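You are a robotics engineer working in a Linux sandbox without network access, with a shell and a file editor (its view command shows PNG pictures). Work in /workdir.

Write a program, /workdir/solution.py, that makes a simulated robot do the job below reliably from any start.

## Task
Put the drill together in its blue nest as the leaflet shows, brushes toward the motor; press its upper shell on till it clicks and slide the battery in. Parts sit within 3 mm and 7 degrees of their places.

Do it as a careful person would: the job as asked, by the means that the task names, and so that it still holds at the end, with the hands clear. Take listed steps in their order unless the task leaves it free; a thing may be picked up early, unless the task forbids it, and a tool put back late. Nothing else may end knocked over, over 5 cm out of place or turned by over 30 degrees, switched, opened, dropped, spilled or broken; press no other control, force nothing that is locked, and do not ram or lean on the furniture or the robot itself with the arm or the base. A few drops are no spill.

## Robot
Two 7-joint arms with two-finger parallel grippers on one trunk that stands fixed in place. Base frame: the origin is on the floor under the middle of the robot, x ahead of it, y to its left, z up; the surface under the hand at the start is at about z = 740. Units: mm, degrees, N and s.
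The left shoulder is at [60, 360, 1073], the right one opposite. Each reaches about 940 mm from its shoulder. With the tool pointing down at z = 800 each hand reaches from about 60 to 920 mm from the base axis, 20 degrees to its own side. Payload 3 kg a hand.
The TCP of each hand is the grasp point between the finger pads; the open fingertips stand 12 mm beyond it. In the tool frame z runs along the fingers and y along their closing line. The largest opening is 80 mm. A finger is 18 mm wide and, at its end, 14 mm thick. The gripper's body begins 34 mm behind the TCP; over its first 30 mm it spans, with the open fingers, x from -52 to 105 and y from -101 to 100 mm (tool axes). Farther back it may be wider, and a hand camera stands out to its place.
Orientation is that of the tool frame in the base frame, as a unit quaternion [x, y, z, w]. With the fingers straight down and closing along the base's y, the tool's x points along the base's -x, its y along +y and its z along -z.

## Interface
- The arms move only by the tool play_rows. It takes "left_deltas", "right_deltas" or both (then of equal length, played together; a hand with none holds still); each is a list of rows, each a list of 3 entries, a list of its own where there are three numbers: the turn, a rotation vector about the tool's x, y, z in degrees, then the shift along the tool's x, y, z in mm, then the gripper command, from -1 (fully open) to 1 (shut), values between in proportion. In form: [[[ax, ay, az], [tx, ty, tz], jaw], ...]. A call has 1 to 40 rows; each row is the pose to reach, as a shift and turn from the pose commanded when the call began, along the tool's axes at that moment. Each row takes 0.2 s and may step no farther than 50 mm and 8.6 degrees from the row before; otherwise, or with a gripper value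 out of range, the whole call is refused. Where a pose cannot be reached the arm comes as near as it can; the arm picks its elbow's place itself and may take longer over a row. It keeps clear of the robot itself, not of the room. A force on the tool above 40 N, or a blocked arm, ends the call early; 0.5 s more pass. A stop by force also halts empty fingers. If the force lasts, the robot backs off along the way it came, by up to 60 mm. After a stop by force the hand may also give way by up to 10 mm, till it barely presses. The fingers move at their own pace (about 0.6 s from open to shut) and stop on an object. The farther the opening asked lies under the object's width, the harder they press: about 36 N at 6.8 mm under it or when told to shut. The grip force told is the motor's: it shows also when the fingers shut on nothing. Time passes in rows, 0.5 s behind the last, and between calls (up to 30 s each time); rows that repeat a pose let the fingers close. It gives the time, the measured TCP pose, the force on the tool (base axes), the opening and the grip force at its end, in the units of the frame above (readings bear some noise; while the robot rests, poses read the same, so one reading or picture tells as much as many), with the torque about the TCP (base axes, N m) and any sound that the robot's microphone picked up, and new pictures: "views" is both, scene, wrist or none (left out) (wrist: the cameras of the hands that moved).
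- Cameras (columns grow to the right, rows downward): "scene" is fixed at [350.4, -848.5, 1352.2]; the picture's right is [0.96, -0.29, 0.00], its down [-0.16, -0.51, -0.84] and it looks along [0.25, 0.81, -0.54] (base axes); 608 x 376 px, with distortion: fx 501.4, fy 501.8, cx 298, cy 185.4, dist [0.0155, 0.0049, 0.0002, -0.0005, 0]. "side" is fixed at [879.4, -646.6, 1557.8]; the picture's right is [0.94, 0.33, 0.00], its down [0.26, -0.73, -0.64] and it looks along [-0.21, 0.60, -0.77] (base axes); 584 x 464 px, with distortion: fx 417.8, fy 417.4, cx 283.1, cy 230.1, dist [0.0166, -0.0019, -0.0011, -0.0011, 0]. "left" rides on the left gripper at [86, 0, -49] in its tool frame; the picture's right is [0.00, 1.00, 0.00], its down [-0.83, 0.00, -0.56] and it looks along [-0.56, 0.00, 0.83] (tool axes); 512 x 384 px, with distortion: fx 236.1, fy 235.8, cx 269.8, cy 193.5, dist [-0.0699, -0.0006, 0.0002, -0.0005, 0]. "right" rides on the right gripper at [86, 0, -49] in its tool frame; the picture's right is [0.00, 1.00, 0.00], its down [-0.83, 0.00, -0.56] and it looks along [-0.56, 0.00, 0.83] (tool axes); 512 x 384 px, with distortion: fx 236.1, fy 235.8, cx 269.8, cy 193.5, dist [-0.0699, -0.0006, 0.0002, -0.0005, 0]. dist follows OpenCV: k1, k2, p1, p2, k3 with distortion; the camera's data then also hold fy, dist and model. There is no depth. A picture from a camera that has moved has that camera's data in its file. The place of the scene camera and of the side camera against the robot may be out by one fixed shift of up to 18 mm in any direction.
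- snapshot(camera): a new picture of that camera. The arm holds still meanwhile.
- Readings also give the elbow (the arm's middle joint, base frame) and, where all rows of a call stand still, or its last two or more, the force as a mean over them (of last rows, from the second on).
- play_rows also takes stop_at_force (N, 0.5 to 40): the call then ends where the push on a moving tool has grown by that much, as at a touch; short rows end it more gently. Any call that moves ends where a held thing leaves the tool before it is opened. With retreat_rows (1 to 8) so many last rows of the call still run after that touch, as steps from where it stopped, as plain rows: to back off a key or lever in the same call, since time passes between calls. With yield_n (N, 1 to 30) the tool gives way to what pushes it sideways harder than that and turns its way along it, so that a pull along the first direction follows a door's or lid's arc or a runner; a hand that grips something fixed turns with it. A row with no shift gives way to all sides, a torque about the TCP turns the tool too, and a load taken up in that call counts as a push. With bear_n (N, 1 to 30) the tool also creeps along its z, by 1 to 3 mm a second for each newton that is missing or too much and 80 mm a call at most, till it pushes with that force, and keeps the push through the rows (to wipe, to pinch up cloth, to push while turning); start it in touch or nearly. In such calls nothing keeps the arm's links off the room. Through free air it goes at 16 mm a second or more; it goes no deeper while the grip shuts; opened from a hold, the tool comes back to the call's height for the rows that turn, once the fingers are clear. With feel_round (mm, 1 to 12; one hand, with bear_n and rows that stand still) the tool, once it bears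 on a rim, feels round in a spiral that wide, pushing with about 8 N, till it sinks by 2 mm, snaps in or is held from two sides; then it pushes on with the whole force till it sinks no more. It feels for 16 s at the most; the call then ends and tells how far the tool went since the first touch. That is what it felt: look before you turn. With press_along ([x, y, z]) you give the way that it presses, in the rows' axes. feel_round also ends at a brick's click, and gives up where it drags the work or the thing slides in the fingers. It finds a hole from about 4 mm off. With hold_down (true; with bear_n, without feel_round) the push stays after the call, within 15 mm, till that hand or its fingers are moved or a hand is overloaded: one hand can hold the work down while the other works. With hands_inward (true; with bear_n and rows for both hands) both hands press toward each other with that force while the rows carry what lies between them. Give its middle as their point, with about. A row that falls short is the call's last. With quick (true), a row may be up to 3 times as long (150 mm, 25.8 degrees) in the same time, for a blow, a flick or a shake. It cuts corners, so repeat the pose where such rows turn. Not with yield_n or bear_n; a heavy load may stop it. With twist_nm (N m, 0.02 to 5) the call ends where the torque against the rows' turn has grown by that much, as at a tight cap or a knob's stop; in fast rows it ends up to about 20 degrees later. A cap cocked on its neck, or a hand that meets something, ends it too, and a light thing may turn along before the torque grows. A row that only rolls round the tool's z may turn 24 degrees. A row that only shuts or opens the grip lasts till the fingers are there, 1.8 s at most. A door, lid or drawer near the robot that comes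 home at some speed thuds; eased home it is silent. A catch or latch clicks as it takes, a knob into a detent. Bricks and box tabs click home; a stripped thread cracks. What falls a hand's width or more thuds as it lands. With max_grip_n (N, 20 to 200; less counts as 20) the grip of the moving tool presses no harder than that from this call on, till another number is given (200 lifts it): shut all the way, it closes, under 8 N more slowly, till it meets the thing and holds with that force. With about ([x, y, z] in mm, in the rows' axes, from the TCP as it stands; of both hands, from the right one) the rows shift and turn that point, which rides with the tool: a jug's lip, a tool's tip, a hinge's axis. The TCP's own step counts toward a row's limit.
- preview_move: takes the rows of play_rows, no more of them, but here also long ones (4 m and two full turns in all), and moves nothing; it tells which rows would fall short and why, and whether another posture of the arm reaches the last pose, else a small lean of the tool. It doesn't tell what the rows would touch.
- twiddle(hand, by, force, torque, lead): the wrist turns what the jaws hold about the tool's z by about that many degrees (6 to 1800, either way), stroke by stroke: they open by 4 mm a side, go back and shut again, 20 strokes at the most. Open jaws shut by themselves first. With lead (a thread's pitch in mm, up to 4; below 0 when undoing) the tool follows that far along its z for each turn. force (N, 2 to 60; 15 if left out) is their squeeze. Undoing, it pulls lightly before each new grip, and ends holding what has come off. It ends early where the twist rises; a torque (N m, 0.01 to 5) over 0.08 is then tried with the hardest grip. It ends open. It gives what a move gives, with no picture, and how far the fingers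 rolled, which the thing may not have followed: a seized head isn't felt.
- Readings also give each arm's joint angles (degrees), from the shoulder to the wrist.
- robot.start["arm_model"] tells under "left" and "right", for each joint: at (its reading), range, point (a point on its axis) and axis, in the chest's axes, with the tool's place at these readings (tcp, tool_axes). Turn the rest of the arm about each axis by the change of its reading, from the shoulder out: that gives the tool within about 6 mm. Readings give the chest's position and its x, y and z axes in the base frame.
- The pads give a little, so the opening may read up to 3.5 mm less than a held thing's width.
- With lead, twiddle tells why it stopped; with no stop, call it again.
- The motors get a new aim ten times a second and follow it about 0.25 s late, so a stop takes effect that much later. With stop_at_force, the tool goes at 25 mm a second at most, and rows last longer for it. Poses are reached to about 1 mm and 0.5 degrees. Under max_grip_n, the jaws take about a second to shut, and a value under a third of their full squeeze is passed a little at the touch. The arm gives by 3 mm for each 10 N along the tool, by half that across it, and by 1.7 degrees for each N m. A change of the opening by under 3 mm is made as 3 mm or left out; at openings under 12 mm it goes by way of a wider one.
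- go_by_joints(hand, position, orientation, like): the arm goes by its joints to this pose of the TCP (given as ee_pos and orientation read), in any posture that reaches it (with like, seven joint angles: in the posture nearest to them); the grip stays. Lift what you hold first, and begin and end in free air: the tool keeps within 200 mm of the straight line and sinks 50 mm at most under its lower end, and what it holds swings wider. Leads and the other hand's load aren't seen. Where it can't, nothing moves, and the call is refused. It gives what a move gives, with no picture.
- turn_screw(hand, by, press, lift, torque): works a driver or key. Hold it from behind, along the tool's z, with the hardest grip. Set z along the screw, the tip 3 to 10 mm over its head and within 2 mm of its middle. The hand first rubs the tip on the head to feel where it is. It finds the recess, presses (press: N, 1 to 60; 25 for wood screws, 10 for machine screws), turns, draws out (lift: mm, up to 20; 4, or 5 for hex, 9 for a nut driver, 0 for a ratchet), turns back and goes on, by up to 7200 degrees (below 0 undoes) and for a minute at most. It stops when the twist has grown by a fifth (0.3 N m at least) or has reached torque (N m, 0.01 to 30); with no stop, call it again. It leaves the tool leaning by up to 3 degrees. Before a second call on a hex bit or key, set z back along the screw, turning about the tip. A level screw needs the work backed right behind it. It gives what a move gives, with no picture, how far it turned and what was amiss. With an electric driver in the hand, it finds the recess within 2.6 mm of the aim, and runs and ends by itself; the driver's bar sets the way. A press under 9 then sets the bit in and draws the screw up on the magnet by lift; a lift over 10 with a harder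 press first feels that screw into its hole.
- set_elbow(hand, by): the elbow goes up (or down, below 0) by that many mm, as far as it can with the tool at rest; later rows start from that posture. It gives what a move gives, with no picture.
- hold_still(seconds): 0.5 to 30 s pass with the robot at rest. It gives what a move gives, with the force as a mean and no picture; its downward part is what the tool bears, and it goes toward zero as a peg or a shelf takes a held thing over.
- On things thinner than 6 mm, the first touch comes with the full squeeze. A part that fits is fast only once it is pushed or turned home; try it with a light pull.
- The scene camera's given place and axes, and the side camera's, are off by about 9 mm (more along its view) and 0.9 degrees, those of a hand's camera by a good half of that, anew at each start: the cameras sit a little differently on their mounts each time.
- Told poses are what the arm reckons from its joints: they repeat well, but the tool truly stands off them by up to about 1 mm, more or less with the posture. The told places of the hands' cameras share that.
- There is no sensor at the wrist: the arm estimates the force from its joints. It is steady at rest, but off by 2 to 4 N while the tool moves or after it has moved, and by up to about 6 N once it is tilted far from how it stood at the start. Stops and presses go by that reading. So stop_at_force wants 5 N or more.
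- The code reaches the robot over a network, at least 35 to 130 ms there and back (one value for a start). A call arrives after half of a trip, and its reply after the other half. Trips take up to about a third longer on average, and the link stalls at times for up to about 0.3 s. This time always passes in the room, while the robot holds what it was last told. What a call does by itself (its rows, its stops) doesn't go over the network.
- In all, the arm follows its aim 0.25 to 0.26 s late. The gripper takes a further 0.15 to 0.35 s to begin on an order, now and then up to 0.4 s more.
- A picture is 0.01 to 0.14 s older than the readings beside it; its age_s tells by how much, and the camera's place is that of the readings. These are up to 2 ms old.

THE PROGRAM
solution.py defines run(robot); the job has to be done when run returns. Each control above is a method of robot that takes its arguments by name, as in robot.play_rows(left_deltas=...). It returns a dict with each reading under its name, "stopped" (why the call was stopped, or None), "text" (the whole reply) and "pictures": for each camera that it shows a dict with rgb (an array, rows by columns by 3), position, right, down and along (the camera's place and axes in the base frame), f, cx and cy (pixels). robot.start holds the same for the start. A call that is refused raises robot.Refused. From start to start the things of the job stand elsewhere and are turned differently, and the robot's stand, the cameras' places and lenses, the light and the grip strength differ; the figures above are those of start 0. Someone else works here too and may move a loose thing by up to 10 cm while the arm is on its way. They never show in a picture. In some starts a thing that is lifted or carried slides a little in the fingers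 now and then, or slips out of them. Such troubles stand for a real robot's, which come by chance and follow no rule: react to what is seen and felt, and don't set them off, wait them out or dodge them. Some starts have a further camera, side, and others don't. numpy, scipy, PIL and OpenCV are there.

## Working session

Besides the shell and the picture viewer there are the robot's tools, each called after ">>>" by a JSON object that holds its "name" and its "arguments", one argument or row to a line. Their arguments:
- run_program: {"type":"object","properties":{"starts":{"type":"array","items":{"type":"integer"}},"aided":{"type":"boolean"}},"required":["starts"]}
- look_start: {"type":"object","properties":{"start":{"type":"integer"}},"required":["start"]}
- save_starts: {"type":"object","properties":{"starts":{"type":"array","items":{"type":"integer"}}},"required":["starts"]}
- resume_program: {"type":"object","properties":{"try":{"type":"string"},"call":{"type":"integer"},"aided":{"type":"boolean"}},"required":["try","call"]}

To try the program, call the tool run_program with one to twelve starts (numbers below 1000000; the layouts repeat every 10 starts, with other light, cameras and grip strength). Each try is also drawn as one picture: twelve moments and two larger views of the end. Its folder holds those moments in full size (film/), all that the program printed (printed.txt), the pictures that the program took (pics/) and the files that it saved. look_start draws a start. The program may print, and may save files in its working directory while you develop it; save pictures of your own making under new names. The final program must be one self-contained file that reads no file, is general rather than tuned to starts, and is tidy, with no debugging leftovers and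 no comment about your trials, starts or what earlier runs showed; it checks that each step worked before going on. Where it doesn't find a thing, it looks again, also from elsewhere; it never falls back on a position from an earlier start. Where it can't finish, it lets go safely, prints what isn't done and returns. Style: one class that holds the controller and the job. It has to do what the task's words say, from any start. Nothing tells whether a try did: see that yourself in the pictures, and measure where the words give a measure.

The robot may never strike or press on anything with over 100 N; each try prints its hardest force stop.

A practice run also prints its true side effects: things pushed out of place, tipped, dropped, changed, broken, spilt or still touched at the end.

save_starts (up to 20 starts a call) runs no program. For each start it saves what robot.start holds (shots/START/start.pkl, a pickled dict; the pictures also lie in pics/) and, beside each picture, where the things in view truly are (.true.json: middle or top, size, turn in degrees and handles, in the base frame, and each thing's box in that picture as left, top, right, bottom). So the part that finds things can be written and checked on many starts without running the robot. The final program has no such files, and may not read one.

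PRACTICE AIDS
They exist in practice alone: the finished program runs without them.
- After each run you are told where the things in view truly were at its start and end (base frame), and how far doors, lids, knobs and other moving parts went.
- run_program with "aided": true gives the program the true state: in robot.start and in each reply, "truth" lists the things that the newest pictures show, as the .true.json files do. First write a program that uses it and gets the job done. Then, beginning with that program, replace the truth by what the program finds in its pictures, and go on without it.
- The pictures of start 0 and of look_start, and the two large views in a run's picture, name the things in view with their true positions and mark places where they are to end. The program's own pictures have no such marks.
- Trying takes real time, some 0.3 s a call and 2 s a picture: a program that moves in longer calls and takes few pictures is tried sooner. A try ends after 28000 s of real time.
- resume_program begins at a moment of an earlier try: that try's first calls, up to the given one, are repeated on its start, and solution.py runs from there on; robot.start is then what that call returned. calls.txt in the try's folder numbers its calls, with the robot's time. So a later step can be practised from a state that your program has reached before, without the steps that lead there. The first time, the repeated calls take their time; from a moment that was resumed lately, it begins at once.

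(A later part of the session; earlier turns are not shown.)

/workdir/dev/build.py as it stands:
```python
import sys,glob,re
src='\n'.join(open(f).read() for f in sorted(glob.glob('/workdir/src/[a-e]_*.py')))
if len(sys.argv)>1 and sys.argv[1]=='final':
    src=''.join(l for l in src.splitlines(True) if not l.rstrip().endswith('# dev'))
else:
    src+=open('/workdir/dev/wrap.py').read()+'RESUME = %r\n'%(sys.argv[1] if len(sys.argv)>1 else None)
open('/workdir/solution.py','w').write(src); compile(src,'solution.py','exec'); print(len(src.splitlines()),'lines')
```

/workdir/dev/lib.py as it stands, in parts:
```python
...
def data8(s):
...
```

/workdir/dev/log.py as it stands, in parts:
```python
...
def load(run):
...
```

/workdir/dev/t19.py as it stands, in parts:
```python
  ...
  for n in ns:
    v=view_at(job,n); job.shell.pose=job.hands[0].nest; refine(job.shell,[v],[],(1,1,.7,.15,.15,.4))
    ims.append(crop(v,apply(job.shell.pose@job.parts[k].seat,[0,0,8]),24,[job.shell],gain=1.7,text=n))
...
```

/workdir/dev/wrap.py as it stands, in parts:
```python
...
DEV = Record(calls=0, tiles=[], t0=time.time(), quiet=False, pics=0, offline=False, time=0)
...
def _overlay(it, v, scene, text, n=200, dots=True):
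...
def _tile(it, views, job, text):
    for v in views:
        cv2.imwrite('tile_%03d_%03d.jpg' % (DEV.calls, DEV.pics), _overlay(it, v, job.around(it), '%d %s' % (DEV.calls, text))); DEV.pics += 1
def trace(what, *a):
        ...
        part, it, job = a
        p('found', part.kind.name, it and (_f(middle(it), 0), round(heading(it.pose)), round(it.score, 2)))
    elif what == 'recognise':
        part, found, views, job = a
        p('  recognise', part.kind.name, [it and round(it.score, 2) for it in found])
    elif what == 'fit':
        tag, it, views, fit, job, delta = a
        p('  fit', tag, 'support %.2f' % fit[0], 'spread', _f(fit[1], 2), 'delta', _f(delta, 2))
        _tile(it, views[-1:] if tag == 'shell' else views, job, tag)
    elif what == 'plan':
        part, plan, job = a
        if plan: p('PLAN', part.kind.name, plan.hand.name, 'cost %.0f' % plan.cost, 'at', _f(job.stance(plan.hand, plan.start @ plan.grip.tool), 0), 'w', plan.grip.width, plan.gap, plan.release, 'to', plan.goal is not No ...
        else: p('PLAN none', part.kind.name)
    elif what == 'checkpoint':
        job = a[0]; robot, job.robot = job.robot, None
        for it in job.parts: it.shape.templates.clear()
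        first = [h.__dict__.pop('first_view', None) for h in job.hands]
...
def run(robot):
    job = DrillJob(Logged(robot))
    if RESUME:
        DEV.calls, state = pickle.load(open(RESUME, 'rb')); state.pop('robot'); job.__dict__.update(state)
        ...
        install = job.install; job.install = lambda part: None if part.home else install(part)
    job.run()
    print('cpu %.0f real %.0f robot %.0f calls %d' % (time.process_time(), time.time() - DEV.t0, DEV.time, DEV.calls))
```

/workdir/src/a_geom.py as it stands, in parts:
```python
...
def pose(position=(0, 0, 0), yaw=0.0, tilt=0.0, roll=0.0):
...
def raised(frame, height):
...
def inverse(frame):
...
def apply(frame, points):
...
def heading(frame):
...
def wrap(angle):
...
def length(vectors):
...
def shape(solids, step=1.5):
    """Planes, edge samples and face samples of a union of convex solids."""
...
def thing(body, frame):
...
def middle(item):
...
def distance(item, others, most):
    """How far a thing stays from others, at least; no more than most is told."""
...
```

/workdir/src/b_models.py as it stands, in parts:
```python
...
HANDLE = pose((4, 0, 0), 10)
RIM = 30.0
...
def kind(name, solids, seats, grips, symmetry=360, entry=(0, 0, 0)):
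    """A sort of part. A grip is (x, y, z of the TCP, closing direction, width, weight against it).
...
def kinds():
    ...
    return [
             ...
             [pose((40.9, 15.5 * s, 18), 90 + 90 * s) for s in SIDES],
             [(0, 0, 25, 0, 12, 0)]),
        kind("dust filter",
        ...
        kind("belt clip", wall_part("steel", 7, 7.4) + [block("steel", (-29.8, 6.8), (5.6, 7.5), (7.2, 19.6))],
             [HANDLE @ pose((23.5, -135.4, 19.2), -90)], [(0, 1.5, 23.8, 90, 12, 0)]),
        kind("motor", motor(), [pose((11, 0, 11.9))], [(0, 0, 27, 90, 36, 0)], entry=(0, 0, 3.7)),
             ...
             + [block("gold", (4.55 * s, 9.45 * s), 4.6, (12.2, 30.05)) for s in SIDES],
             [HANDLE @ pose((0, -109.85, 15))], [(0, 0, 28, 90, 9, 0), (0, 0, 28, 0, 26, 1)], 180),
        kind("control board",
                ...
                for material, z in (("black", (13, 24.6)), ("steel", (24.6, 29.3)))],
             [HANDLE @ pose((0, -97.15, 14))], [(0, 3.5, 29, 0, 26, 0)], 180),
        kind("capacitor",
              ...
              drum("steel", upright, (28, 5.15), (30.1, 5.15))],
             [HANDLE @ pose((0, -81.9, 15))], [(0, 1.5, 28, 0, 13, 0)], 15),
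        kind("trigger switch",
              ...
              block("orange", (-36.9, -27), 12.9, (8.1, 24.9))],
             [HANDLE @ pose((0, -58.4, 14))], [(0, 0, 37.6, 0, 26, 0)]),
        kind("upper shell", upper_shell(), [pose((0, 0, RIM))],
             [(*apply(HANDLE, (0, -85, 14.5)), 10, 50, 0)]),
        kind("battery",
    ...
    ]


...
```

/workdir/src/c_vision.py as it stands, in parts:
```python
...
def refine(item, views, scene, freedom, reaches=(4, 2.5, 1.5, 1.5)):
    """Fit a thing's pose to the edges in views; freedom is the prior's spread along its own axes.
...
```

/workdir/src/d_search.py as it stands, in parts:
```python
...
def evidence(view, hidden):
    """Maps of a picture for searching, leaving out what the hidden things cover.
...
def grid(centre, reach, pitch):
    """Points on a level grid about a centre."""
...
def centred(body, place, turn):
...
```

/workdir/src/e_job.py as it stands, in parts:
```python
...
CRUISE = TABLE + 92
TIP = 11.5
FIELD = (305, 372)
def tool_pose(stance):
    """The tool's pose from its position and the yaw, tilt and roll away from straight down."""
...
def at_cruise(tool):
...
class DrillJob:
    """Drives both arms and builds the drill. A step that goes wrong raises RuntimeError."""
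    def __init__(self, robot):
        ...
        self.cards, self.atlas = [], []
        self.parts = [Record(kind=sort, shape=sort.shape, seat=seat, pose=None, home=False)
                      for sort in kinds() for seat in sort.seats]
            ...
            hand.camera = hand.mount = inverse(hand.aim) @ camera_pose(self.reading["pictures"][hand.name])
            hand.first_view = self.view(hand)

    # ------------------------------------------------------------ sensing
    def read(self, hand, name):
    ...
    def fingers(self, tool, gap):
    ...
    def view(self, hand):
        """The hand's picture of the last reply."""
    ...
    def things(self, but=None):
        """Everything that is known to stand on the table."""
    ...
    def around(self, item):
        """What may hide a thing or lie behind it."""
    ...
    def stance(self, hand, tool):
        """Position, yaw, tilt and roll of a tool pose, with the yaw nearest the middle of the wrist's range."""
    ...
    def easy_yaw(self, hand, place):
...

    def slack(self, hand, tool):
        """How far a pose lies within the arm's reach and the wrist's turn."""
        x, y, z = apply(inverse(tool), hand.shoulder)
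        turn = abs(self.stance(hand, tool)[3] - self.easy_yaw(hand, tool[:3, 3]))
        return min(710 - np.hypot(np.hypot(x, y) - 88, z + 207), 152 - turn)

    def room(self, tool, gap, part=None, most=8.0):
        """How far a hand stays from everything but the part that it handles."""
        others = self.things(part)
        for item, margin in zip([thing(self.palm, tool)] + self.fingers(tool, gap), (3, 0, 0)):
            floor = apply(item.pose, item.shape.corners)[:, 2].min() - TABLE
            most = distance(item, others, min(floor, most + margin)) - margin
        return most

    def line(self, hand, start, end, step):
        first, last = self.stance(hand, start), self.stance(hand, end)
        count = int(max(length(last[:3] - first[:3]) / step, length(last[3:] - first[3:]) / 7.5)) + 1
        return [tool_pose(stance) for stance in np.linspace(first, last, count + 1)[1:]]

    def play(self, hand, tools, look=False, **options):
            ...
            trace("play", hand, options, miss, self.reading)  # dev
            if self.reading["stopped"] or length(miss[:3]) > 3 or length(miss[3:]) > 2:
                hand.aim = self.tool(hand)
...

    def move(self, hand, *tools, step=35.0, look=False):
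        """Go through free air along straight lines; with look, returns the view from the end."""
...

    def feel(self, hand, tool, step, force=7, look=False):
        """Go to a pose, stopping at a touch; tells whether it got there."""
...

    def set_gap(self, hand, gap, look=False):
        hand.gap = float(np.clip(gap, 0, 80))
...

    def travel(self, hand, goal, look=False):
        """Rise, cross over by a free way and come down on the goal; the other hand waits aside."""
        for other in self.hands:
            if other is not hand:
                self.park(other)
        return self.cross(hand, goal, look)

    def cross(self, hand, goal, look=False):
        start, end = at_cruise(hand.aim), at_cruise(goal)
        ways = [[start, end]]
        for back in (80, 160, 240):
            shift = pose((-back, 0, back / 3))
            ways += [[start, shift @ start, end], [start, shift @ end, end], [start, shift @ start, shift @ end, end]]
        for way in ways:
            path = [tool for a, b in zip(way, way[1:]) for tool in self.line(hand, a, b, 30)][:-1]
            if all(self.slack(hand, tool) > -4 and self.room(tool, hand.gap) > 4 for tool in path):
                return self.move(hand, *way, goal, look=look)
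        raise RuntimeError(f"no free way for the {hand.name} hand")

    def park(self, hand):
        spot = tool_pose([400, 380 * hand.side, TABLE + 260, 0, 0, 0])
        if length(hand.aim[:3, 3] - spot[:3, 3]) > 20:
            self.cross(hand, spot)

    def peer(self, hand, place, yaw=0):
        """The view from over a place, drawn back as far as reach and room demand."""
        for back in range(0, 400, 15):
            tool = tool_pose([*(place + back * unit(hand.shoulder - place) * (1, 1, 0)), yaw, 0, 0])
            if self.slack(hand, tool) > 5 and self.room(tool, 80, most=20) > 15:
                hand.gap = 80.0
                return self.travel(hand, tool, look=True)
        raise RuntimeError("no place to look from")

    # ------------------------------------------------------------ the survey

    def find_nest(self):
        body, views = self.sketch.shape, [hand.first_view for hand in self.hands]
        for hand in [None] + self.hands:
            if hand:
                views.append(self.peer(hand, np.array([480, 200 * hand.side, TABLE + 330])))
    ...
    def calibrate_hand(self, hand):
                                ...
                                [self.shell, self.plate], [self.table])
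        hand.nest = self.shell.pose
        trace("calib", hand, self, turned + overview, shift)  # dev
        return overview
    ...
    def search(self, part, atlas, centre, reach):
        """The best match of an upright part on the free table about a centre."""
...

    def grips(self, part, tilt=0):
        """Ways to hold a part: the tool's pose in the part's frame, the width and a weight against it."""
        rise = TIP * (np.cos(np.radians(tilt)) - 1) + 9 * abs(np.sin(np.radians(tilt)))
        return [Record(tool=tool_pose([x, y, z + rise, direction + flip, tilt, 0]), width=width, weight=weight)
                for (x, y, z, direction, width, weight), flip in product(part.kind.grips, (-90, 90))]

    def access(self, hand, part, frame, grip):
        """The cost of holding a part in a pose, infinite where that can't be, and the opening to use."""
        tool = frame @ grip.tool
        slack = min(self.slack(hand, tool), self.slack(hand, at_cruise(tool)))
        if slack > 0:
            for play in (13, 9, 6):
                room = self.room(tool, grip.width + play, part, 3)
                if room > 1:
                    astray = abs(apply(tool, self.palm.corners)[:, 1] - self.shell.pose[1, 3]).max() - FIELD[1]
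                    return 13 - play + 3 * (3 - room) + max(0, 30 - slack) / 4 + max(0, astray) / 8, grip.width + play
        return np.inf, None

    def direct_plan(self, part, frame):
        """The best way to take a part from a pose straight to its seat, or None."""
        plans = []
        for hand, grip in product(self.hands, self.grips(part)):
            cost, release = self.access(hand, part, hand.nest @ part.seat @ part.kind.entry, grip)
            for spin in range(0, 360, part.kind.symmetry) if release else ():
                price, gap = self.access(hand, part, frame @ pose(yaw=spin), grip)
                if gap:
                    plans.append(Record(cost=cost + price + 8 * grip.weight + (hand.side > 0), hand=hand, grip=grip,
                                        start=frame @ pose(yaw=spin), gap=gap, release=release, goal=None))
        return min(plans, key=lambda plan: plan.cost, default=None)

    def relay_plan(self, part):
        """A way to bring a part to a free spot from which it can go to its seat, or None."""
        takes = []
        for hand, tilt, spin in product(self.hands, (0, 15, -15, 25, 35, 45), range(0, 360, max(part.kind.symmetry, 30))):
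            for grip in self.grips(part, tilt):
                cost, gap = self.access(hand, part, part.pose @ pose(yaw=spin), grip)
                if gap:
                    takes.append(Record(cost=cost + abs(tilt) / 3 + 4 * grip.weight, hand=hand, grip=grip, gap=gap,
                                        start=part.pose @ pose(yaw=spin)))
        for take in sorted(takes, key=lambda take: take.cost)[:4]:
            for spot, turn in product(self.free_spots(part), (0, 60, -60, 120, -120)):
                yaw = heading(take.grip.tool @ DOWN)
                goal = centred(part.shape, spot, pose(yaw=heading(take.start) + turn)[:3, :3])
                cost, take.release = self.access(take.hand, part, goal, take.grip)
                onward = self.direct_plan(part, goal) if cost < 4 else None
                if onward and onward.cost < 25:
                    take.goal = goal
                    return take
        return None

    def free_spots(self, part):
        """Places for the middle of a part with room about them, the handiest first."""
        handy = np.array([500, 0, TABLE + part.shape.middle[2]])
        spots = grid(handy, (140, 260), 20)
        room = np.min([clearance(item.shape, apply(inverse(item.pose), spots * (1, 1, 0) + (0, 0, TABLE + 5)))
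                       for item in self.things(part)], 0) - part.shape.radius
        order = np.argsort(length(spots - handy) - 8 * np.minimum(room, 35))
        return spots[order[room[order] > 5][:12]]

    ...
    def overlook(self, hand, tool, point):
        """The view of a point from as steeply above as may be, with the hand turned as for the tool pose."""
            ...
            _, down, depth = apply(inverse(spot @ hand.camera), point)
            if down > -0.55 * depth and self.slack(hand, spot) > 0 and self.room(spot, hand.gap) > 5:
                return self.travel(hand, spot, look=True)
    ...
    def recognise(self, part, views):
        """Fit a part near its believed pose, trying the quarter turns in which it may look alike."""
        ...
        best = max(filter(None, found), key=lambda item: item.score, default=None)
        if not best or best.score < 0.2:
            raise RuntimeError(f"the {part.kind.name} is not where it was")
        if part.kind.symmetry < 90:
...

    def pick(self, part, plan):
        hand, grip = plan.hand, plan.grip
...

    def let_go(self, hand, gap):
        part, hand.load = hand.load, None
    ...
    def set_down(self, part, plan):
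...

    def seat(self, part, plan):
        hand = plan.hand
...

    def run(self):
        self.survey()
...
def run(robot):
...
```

View /workdir/pics/m.png

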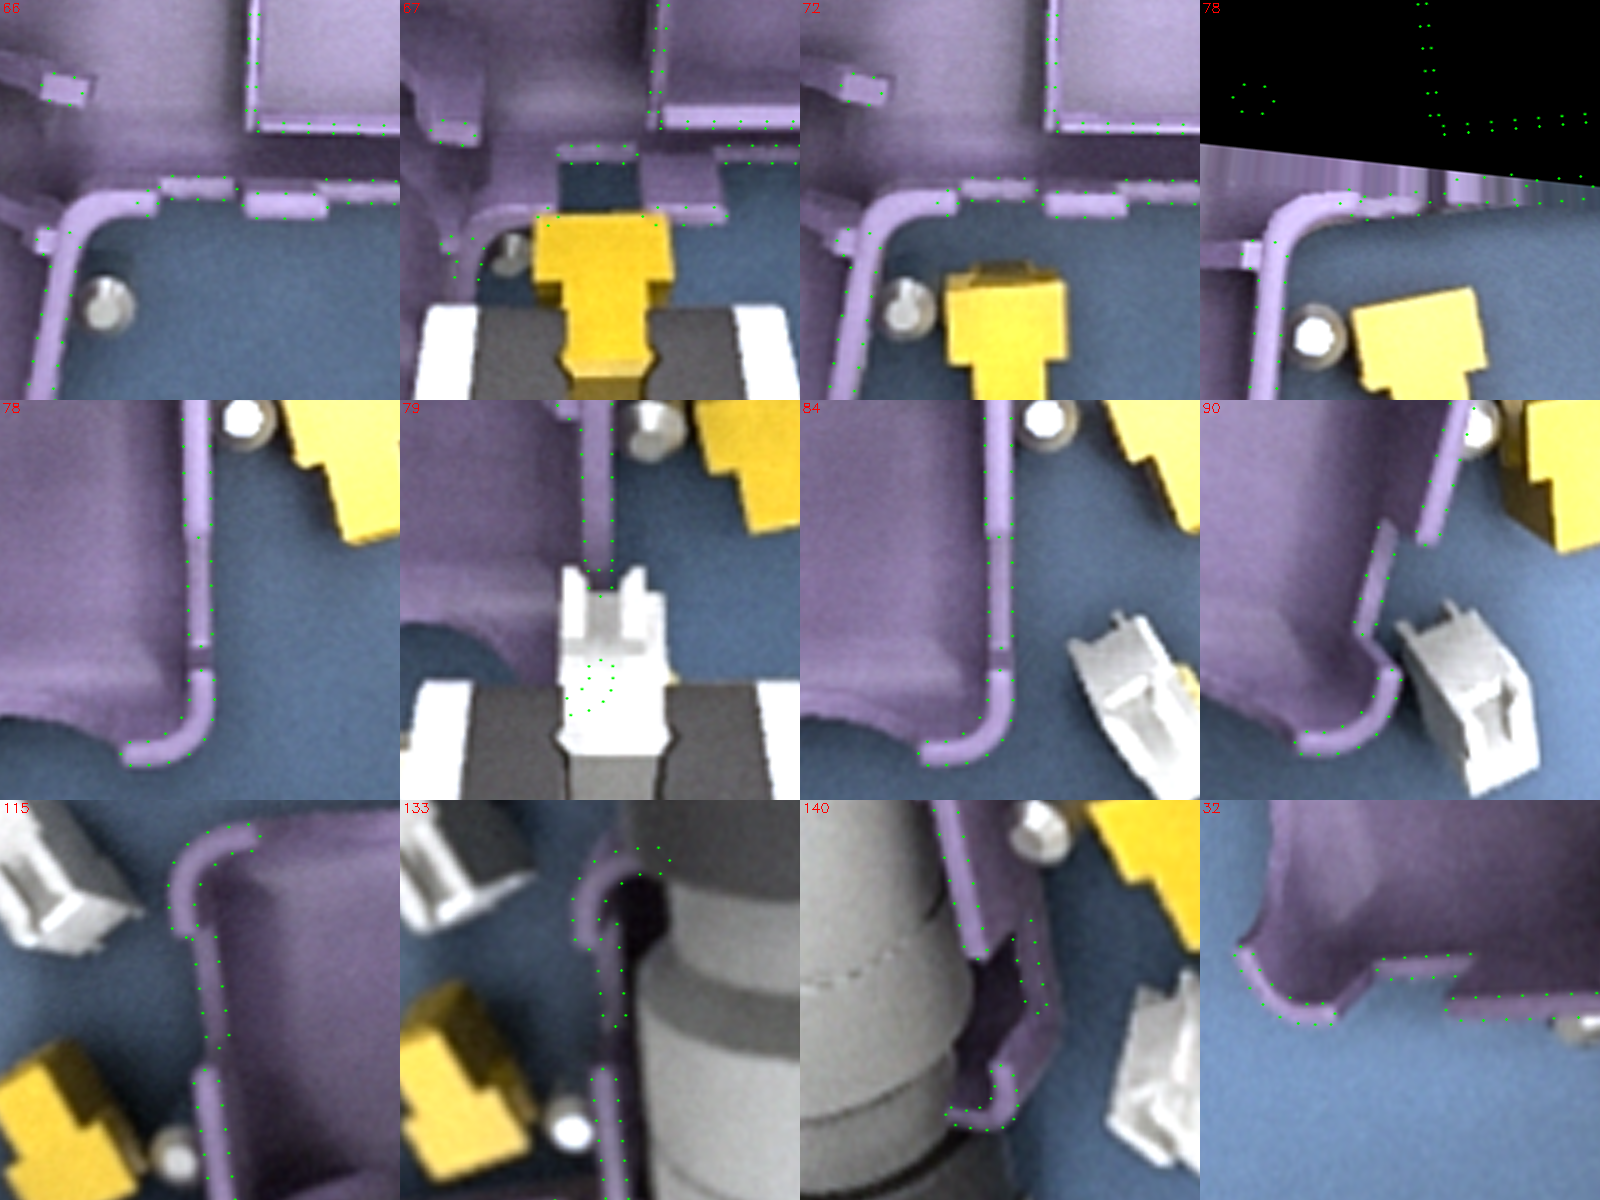

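```bash
cd /workdir; python3 - <<'E'
s=open('src/b_models.py').read()
s=s.replace("[(0, 0, 25, 0, 12, 0)]),","[(0, 0, 25.5, 0, 12, 0), (0, 0, 28.5, 90, 11, 3)]),")
s=s.replace("[(0, 1.5, 23.8, 90, 12, 0)]),","[(0, 1.5, 23.8, 90, 12, 0), (0, -4.5, 23.8, 0, 14, 3)]),")
s=s.replace("[(0, 3.5, 29, 0, 26, 0)], 180)","[(0, 3.5, 29, 0, 26, 0), (0, 0, 29, 90, 8.6, 1)], 180)")
s=s.replace("[(0, 0, 37.6, 0, 26, 0)]),","[(0, 0, 37.6, 0, 26, 1), (0, 0, 30, 90, 26, 0)]),")
s=s.replace("[(*apply(HANDLE, (0, -85, 14.5)), 10, 50, 0)]),","[(*apply(HANDLE, (0, -85, 14.5)), 10, 50, 0), (-36, 0, 14.5, 90, 56, 3)]),")
s=s.replace("pose((0, -109.85, 15))], [(0, 0, 28, 90, 9, 0), (0, 0, 28, 0, 26, 1)]","pose((0, -109.85, 14.4))], [(0, 0, 29, 90, 9, 0), (0, 0, 29, 0, 26, 1)]")
s=s.replace("pose((0, -81.9, 15))], [(0, 1.5, 28, 0, 13, 0)]","pose((0, -81.9, 14.4))], [(0, 1.5, 29, 0, 13, 0)]")
open('src/b_models.py','w').write(s)

s=open('src/e_job.py').read()
def rep(a,b,new):
    global s
    i=s.index(a); j=s.index(b,i); s=s[:i]+new+s[j:]
s=s.replace('''            hand.first_view = self.view(hand)
''','''            hand.posture, hand.first_view = self.read(hand, "joint angles"), self.view(hand)
''')
rep("    def slack(","    def line(",'''    def slack(self, hand, tool):
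        """How far a pose lies within the arm's reach and the wrist's turn."""
        x, y, z = apply(inverse(tool), hand.shoulder)
        stretch = np.hypot(np.hypot(x, y) - 88, z + 207)
        turn = abs(self.stance(hand, tool)[3] - self.easy_yaw(hand, tool[:3, 3]))
        return min(710 - stretch, stretch - 300, 152 - turn)

    def room(self, tool, gap, part=None, most=8.0, load=None):
        """How far a hand and its load stay from everything but the part that it handles."""
        others = self.things(part)
        movers = [thing(self.palm, tool)] + self.fingers(tool, gap) + ([thing(load.shape, tool @ load.hold)] if load else [])
        for item, margin in zip(movers, (3, 0, 0, 0)):
            floor = apply(item.pose, item.shape.corners)[:, 2].min() - TABLE
            most = distance(item, others, min(floor, most + margin)) - margin
        return most

''')
rep("            if self.reading[\"stopped\"] or length","    def move(",'''            if self.reading["stopped"] or "feel_round" in options or (not options and length(miss[:3]) > 12):
                hand.aim = self.tool(hand)
                return False
        return True

''')
rep("    def set_gap(","    def travel(",'''    def settle(self, hand, point, goal, tolerance, sink=0.0):
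        """Correct what the joints' friction leaves, till a point that rides on the tool is over its goal."""
        for _ in range(6):
            miss = (goal - apply(self.tool(hand), point)) * (1, 1, not sink)
            if length(miss) < tolerance:
                return
            self.play(hand, [pose(0.7 * miss - (0, 0, sink)) @ hand.aim])

    def set_gap(self, hand, gap, look=False):
        hand.gap = float(np.clip(gap, 0, 80))
        self.play(hand, [hand.aim] * 4, look)

''')
rep("    def cross(","    def peer(",'''    def cross(self, hand, goal, look=False):
        start, end = at_cruise(hand.aim), at_cruise(goal)
        ways = [[start, end]]
        for back in (60, 130, 200):
            shift = pose((-back, 0, back / 2))
            ways += [[start, shift @ start, end], [start, shift @ end, end], [start, shift @ start, shift @ end, end]]
        hub = np.array([540, 100 * hand.side, CRUISE + 70])
        ways.append([start] + [pose(hub - tool[:3, 3]) @ tool for tool in (start, end)] + [end])
        least = min(4, *(self.room(tool, hand.gap, load=hand.load) - 1 for tool in (start, end)))
        for way in ways:
            path = [tool for a, b in zip(way, way[1:]) for tool in self.line(hand, a, b, 20)][:-1]
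            if all(self.slack(hand, tool) > -4 and self.room(tool, hand.gap, load=hand.load) > least for tool in path):
                return self.move(hand, *way, goal, look=look)
        raise RuntimeError(f"no free way for the {hand.name} hand")

    def relax(self, hand):
        """Bring an upper arm that has wound itself round back to its first posture."""
        if abs(self.read(hand, "joint angles")[2]) > 45:
            spot = tool_pose([540, 230 * hand.side, TABLE + 280, 0, 0, 0])
            self.cross(hand, spot)
            self.reading = self.robot.go_by_joints(hand=hand.name, position=spot[:3, 3].tolist(),
                                                   orientation=[0, 1, 0, 0], like=hand.posture.tolist())
            trace("note", "relaxed", hand.name, self.read(hand, "joint angles"), self.reading["stopped"])  # dev
            hand.aim = self.tool(hand)

    def park(self, hand):
        spot = tool_pose([500, 385 * hand.side, TABLE + 280, 0, 0, 0])
        if length(hand.aim[:3, 3] - spot[:3, 3]) > 20:
            self.relax(hand)
            self.cross(hand, spot)

''')
s=s.replace('''        for other in self.hands:
            if other is not hand:
                self.park(other)
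        return self.cross''','''        self.park(self.hands[hand is self.hands[0]])
        if not hand.load:
            self.relax(hand)
        return self.cross''')
rep("    def grips(","    def direct_plan(",'''    def grips(self, part, tilt=0):
        """Ways to hold a part: the tool's pose in the part's frame, the width and a weight against it."""
        rise = TIP * (np.cos(np.radians(tilt)) - 1) + 9 * abs(np.sin(np.radians(tilt)))
        return [Record(tool=tool_pose([x, y, z + rise, direction + flip, tilt, 0]), width=width, weight=weight)
                for (x, y, z, direction, width, weight), flip in product(part.kind.grips, (-90, 90))]

    def access(self, hand, part, tool, width):
        """The cost of a tool pose at a part, infinite where it can't be taken, and the opening to use."""
        slack = min(self.slack(hand, tool), self.slack(hand, at_cruise(tool)))
        for play in (13, 9, 6) if slack > 0 else ():
            room = self.room(tool, width + play, part, 3)
            if room > 1:
                astray = abs(apply(tool, self.palm.corners)[:, 1] - self.shell.pose[1, 3]).max() - FIELD[1]
                return 13 - play + 2 * (3 - room) + max(0, 30 - slack) / 4 + max(0, astray) / 8, width + play
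        return np.inf, None

''')
rep("    def direct_plan(","    def free_spots(",'''    def direct_plan(self, part, frame):
        """The best way to take a part from a pose straight to its seat, or None."""
        plans = []
        for hand, grip in product(self.hands, self.grips(part)):
            cost, release = self.access(hand, part, self.shell.pose @ part.seat @ part.kind.entry @ grip.tool, grip.width)
            for spin in range(0, 360, part.kind.symmetry) if release else ():
                start = frame @ pose(yaw=spin)
                price, gap = self.access(hand, part, start @ grip.tool, grip.width)
                if gap:
                    plans.append(Record(cost=cost + price + 6 * grip.weight + (hand.side > 0), hand=hand, grip=grip,
                                        start=start, reach=grip.tool, gap=gap, release=release, goal=None))
        return min(plans, key=lambda plan: plan.cost, default=None)

    def takes(self, part):
        """The ways to take a part up, the tool leaning where it must; the best first."""
        for rolls in ((0,), (-12, 12), (-22, 22)):
            takes = []
            for hand, tilt, roll, spin in product(self.hands, (0, 12, -12, 24, -22, 35, 45), rolls,
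                                                  range(0, 180, max(part.kind.symmetry, 30))):
                for grip in self.grips(part, tilt):
                    start, reach = part.pose @ pose(yaw=spin), grip.tool @ pose((0, 0, 5), roll=roll) @ pose((0, 0, -5))
                    cost, gap = self.access(hand, part, start @ reach, grip.width)
                    if gap:
                        takes.append(Record(cost=cost + abs(tilt) / 4 + 2 * grip.weight, hand=hand, grip=grip,
                                            start=start, reach=reach, gap=gap))
            yield from sorted(takes, key=lambda take: take.cost)[:4]

    def relay_plan(self, part):
        """A way to bring a part to a free spot from which it can go to its seat, or None."""
        for take in self.takes(part):
            for spot, turn in product(self.free_spots(part), (0, 60, -60, 120, -120)):
                goal = centred(part.shape, spot, pose(yaw=heading(take.start) + turn)[:3, :3])
                cost, take.release = self.access(take.hand, part, goal @ take.grip.tool, take.grip.width)
                onward = self.direct_plan(part, goal) if cost < 4 else None
                if onward and onward.cost < 25:
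                    take.goal = goal
                    return take
        return None

''')
s=s.replace("handy = np.array([500, 0,","handy = np.array([520, 0,").replace("grid(handy, (140, 260), 20)","grid(handy, (100, 260), 20)")
s=s.replace("self.room(spot, hand.gap) > 5:","self.room(spot, hand.gap, load=hand.load) > 4:")
s=s.replace('''        if not best or best.score < 0.2:
            raise''','''        if not best or best.score < 0.17:
            part.lost = True
            raise''')
s=s.replace("pose=None, home=False)","pose=None, home=False, lost=False)")
rep("    def pick(","    def let_go(",'''    def relocate(self, part):
        """Look for a part round where it was last seen."""
        centre = middle(part)
        hand = min(self.hands, key=lambda hand: length(hand.shoulder - centre) + 100 * hand.side)
        atlas = [evidence(self.peer(hand, np.r_[centre[:2] + (x, y), TABLE + 170]), self.things(part))
                 for x, y in ((-20, -50), (40, 50))]
        found = self.search(part, atlas, centre, 130)
        trace("found", part, found, self)  # dev
        if found and found.score > 0.15:
            part.pose, part.lost = found.pose, False

    def pick(self, part, plan):
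        hand = plan.hand
        part.pose, hand.gap = plan.start, plan.gap
        views = [self.overlook(hand, part.pose @ plan.reach, middle(part))]
        self.recognise(part, views)
        tool = part.pose @ plan.reach
        self.move(hand, at_cruise(tool), raised(tool, part.shape.high[2] + TABLE + 25 - tool[2, 3]))
        if not self.feel(hand, tool, 5, look=True):
            raise RuntimeError(f"the fingers met something on the way to the {part.kind.name}")
        views.append(self.view(hand))
        self.recognise(part, views)
        fit = refine(part, views, self.around(part), (2, 2, 0.7, 0.1, 0.1, 4 * (part.kind.symmetry > 90)))
        trace("fit", "before grip", part, views, fit, self, six(inverse(self.tool(hand)) @ part.pose @ plan.reach))  # dev
        self.settle(hand, np.zeros(3), (part.pose @ plan.reach)[:3, 3], 1.2)
        self.set_gap(hand, 0)
        if abs(self.read(hand, "finger_gap") - plan.grip.width + 1) > 3:
            raise RuntimeError(f"the fingers did not close on the {part.kind.name}")
        offset = apply(inverse(self.tool(hand)), (part.pose @ plan.reach)[:3, 3]) * (1, 0, 1)
        hand.load, part.hold = part, pose(offset) @ inverse(plan.grip.tool)
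        self.move(hand, raised(hand.aim, 15), step=5)

    def inspect_hold(self, hand, view):
        part = hand.load
        part.pose = view.tool @ part.hold
        seen = thing(part.shape, part.pose)
        fit = refine(seen, [view], self.around(part), (2, 2, 2, 4, 4, 4))  # dev
        trace("fit", "in hand free", seen, [view], fit, self, six(inverse(view.tool) @ seen.pose @ inverse(part.hold)))  # dev
        seen = thing(part.shape, part.pose)
        across = abs(part.hold[1, :3])
        fit = refine(seen, [view], self.around(part), np.r_[0.5 * across + (0, 0, 2), 0.3, 0.3, 0.5])
        shift = six(inverse(view.tool) @ seen.pose @ inverse(part.hold))
        trace("note", "in hand", round(fit[0], 2), shift, self.read(hand, "finger_gap"))  # dev
        part.hold = pose((0, 0.6 * shift[1], 0)) @ part.hold
        view.near.append(thing(part.shape, part.pose))

    def measure_shell(self, views):
        """Follow the shell, which has some play in its nest."""
        top = self.parts[-2] if self.parts[-2].home else Record(shape=self.shell.shape, pose=self.shell.pose, seat=np.eye(4))
        scene = [item for item in self.things(top) if length(middle(item) - middle(self.shell)) < 200]
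        scene = [item for item in scene if top.shape is not item.shape]
        fit = refine(top, views, scene + [self.table], (1, 1, 0.7, 0.15, 0.15, 0.4))
        before = self.shell.pose  # dev
        self.shell.pose = top.pose @ inverse(top.seat)
        trace("fit", "shell", top, views, fit, self, six(inverse(before) @ self.shell.pose))  # dev
        self.shell.pose = pose(self.shell.pose[:3, 3], heading(self.shell.pose))
        for part in self.parts:
            if part.home:
                part.pose = self.shell.pose @ part.seat

''')
rep("    def seat(","    def run(",'''    def height(self, hand, goal):
        """How far the held part is above a pose."""
        return (self.tool(hand) @ hand.load.hold)[2, 3] - goal[2, 3]

    def lower_in(self, hand, goal, above, depth):
        """Bring the held part down on its goal, feeling for the way in if it catches."""
        hold = hand.load.hold
        self.move(hand, raised(goal @ inverse(hold), above))
        self.settle(hand, hold[:3, 3], goal[:3, 3], 0.3, 0.4)
        trace("note", "over", six(inverse(goal) @ self.tool(hand) @ hold))  # dev
        self.feel(hand, raised(hand.aim, -self.height(hand, goal) - depth), 1.2, 9)
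        trace("note", "down", hand.load.kind.name, six(inverse(goal) @ self.tool(hand) @ hold))  # dev
        if self.height(hand, goal) > 3.5:
            self.play(hand, [hand.aim] * 2, bear_n=12, feel_round=3)
            trace("note", "felt", six(inverse(goal) @ self.tool(hand) @ hold), self.reading["text"].split("stops so far")[-1].replace("\\n", " "))  # dev

    def ease(self, hand):
        """Take back a push: aim at where the tool is."""
        self.move(hand, pose(self.tool(hand)[:3, 3] - hand.aim[:3, 3]) @ hand.aim)

    def seat(self, part, plan):
        hand = plan.hand

        def entry():
            return self.shell.pose @ part.seat @ part.kind.entry

        views = [self.overlook(hand, entry() @ inverse(part.hold), entry()[:3, 3])]
        self.inspect_hold(hand, views[0])
        self.measure_shell(views)
        above, tool = max(RIM + 5 - (part.seat @ part.kind.entry)[2, 3], 14), entry() @ inverse(part.hold)
        views.append(self.move(hand, at_cruise(tool), raised(tool, above + 3), step=20, look=True))
        self.inspect_hold(hand, views[1])
        self.measure_shell(views)
        self.lower_in(hand, entry(), above, 1.5 * (part.kind.entry[2, 3] == 0))
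        if part.kind.name == "battery":
            self.feel(hand, pose(42 * entry()[:3, 1]) @ hand.aim, 1.5, 28)
            trace("note", "slid", part.kind.name, six(inverse(self.shell.pose @ part.seat) @ self.tool(hand) @ part.hold))  # dev
        if part.kind.name == "upper shell":
            self.feel(hand, raised(hand.aim, -11), 0.8, 28)
            trace("note", "pressed", part.kind.name, six(inverse(self.shell.pose @ part.seat) @ self.tool(hand) @ part.hold))  # dev
        self.ease(hand)
        views = [self.let_go(hand, plan.release)]
        part.pose = self.shell.pose @ part.seat
        self.move(hand, raised(hand.aim, 25), step=10)
        views.append(self.overlook(hand, hand.aim, middle(part)))
        fit = refine(part, views, self.around(part), (2, 2, 2, 4, 4, 4))
        trace("fit", "seated", part, views, fit, self, six(inverse(self.shell.pose @ part.seat) @ part.pose))  # dev
        part.home = True

    def install(self, part):
        for _ in range(6):
            try:
                if part.lost:
                    self.relocate(part)
                plan = self.direct_plan(part, part.pose) or self.relay_plan(part)
                trace("plan", part, plan, self)  # dev
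                if not plan:
                    return
                if part in self.parts[-2:] and plan.goal is None:
                    place = np.r_[middle(self.shell)[:2], CRUISE + 20]
                    yaw = self.easy_yaw(plan.hand, place)
                    self.measure_shell([self.peer(plan.hand, place, yaw + turn) for turn in (-60, 60)])
                self.pick(part, plan)
                if plan.goal is None:
                    return self.seat(part, plan)
                self.set_down(part, plan)
            except RuntimeError as trouble:
                print("TROUBLE", trouble)
                for hand in self.hands:
                    if hand.load:
                        part.pose, part.lost, hand.load = self.tool(hand) @ part.hold, True, None
                        self.set_gap(hand, 60, True)

''')
s=s.replace("if part in self.parts[-2:] and","if part.kind.name in (\"upper shell\", \"battery\") and")
s=s.replace("        hand.nest = self.shell.pose\n","")
open('src/e_job.py','w').write(s)
s=open('dev/wrap.py').read()
s=s.replace("hand.nest","job.shell.pose").replace("cv2.imwrite('tile_%03d_%03d.jpg' % (DEV.calls, DEV.pics), _overlay(it, v, job.around(it),","cv2.imwrite('tile_%03d_%03d.jpg' % (DEV.calls, DEV.pics), _overlay(it, v, [o for o in job.around(it) if o.shape is not it.shape],")
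s=s.replace("    job.run()\n    print('cpu","    real, sys.stdout = sys.stdout, open('trace.txt', 'w')\n    try: job.run()\n    finally: sys.stdout = real\n    print('cpu")
s=s.replace("_tile(it, views[-1:] if tag == 'shell' else views, job, tag)","if tag != 'shell': _tile(it, views, job, tag)")
open('dev/wrap.py','w').write(s)
E
python3 dev/build.py
cat > dev/t20.py <<'E'
# plans for all layouts from the true poses
exec(open('dev/lib.py').read()); exec(open('src/e_job.py').read()); trace=lambda *a:None
for s in map(int,sys.argv[1:]):
    vs,parts,nest,leaf=data8(s); job=DrillJob(Record(start=pickle.load(open(f'shots/{s}/start.pkl','rb'))))
    job.shell.pose=job.plate.pose=nest[0].pose; n=nest[0].pose[:3,3]
    job.cards=[thing(LEAF,pose((leaf['centre'][0],leaf['centre'][1],740),leaf['yaw']+90)@pose((-96.5,0,0))),thing(LEAF,pose(n+[146,-548,0]))]
    for p in job.parts:
        q=[q for q in parts if q.kind.name==p.kind.name][0]; parts=[r for r in parts if r is not q]; p.pose=q.pose
    out=[]; t0=time.time()
    for p in job.parts:
        txt=p.kind.name[:5]+':'
        for k in range(2):
            pl=job.direct_plan(p,p.pose) or job.relay_plan(p)
            if not pl: txt+='NONE'; break
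            st=job.stance(pl.hand,pl.start@pl.reach)
            txt+=f"{pl.hand.name[0]}{pl.cost:.0f}"+(f"w{pl.grip.weight}" if pl.grip.weight else '')
            if pl.goal is None: break
            txt+=f"(t{st[4]:.0f} r{st[5]:.0f})>"; p.pose=pl.goal
        p.pose=job.shell.pose@p.seat; out.append(txt)
    print(s,'%.0fs'%(time.time()-t0),*out,flush=True)
E
export OMP_NUM_THREADS=1 OPENBLAS_NUM_THREADS=1; python3 dev/t20.py 0 1 2 3 4 & python3 dev/t20.py 5 6 7 8 9; wait
```

```text
1384 lines
0 9s brush:r9 brush:l32w3(t45 r0)>r2 dust :r6w1(t12 r0)>r3 rever:r3 work :r0 speed:r0 belt :l1 motor:l10 gear :l14 termi:r0 contr:r3 capac:r2 trigg:r15w1 upper:r2 batte:l1
5 11s brush:l10 brush:r9 dust :r9 rever:r5 work :l30w1(t-22 r-0)>r0 speed:r7 belt :l1 motor:l12 gear :l13 termi:r0 contr:l4 capac:r6(t24 r0)>r2 trigg:r6w1 upper:r3 batte:l1
1 10s brush:r2 brush:r6 dust :r3 rever:r3 work :r8(t12 r0)>r0 speed:r1 belt :r0 motor:NONE gear :l6(t12 r0)>r2 termi:l5 contr:l6(t-22 r0)>r3 capac:l0(t0 r0)>r2 trigg:r6w1 upper:r1 batte:r0
6 12s brush:r5(t12 r0)>r2 brush:NONE dust :l1(t0 r0)>r3 rever:r6 work :r0 speed:r0 belt :r2 motor:l11 gear :l3 termi:r0 contr:r3 capac:r2 trigg:r6w1 upper:r1 batte:r0
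2 11s brush:l22 brush:l0(t0 r0)>r2 dust :l0(t0 r0)>r3 rever:l11w1 work :l7w1(t12 r0)>r9w1 speed:r9w1(t-12 r0)>r0 belt :r0 motor:r4 gear :r0 termi:r0 contr:r3 capac:l6 trigg:r6w1 upper:r0 batte:r0
7 7s brush:l6 brush:r2 dust :r3 rever:l4 work :r0 speed:l5 belt :l7 motor:l0(t-0 r12)>r4 gear :l1 termi:r0 contr:r3 capac:l7 trigg:l7w1 upper:r2 batte:r0
3 9s brush:r2 brush:r4 dust :r3 rever:l4 work :l14w1 speed:r7 belt :r4 motor:r0(t0 r0)>r4 gear :l8 termi:l11w1(t24 r0)>r0 contr:r3 capac:r2 trigg:r6w1 upper:r1 batte:r0
8 12s brush:r2 brush:r7 dust :r5 rever:r8 work :l2 speed:r0 belt :r2 motor:l10 gear :l8 termi:r1 contr:r3 capac:r5(t12 r0)>r2 trigg:r6w1 upper:r0 batte:l1
4 9s brush:r2 brush:r2 dust :r3 rever:r3 work :r0 speed:r5 belt :l11 motor:r6(t-12 r0)>r4 gear :l8 termi:r0 contr:r5w1(t-12 r-12)>r3 capac:l3 trigg:r15w1 upper:r0 batte:r0
9 14s brush:r2 brush:l6(t0 r0)>r2 dust :r3 rever:r12 work :r0 speed:l8 belt :l1 motor:r7(t-12 r-12)>r4 gear :l0(t0 r12)>r1 termi:r4w1(t0 r0)>r0 contr:r3 capac:r2 trigg:r6w1 upper:r2 batte:r0
```

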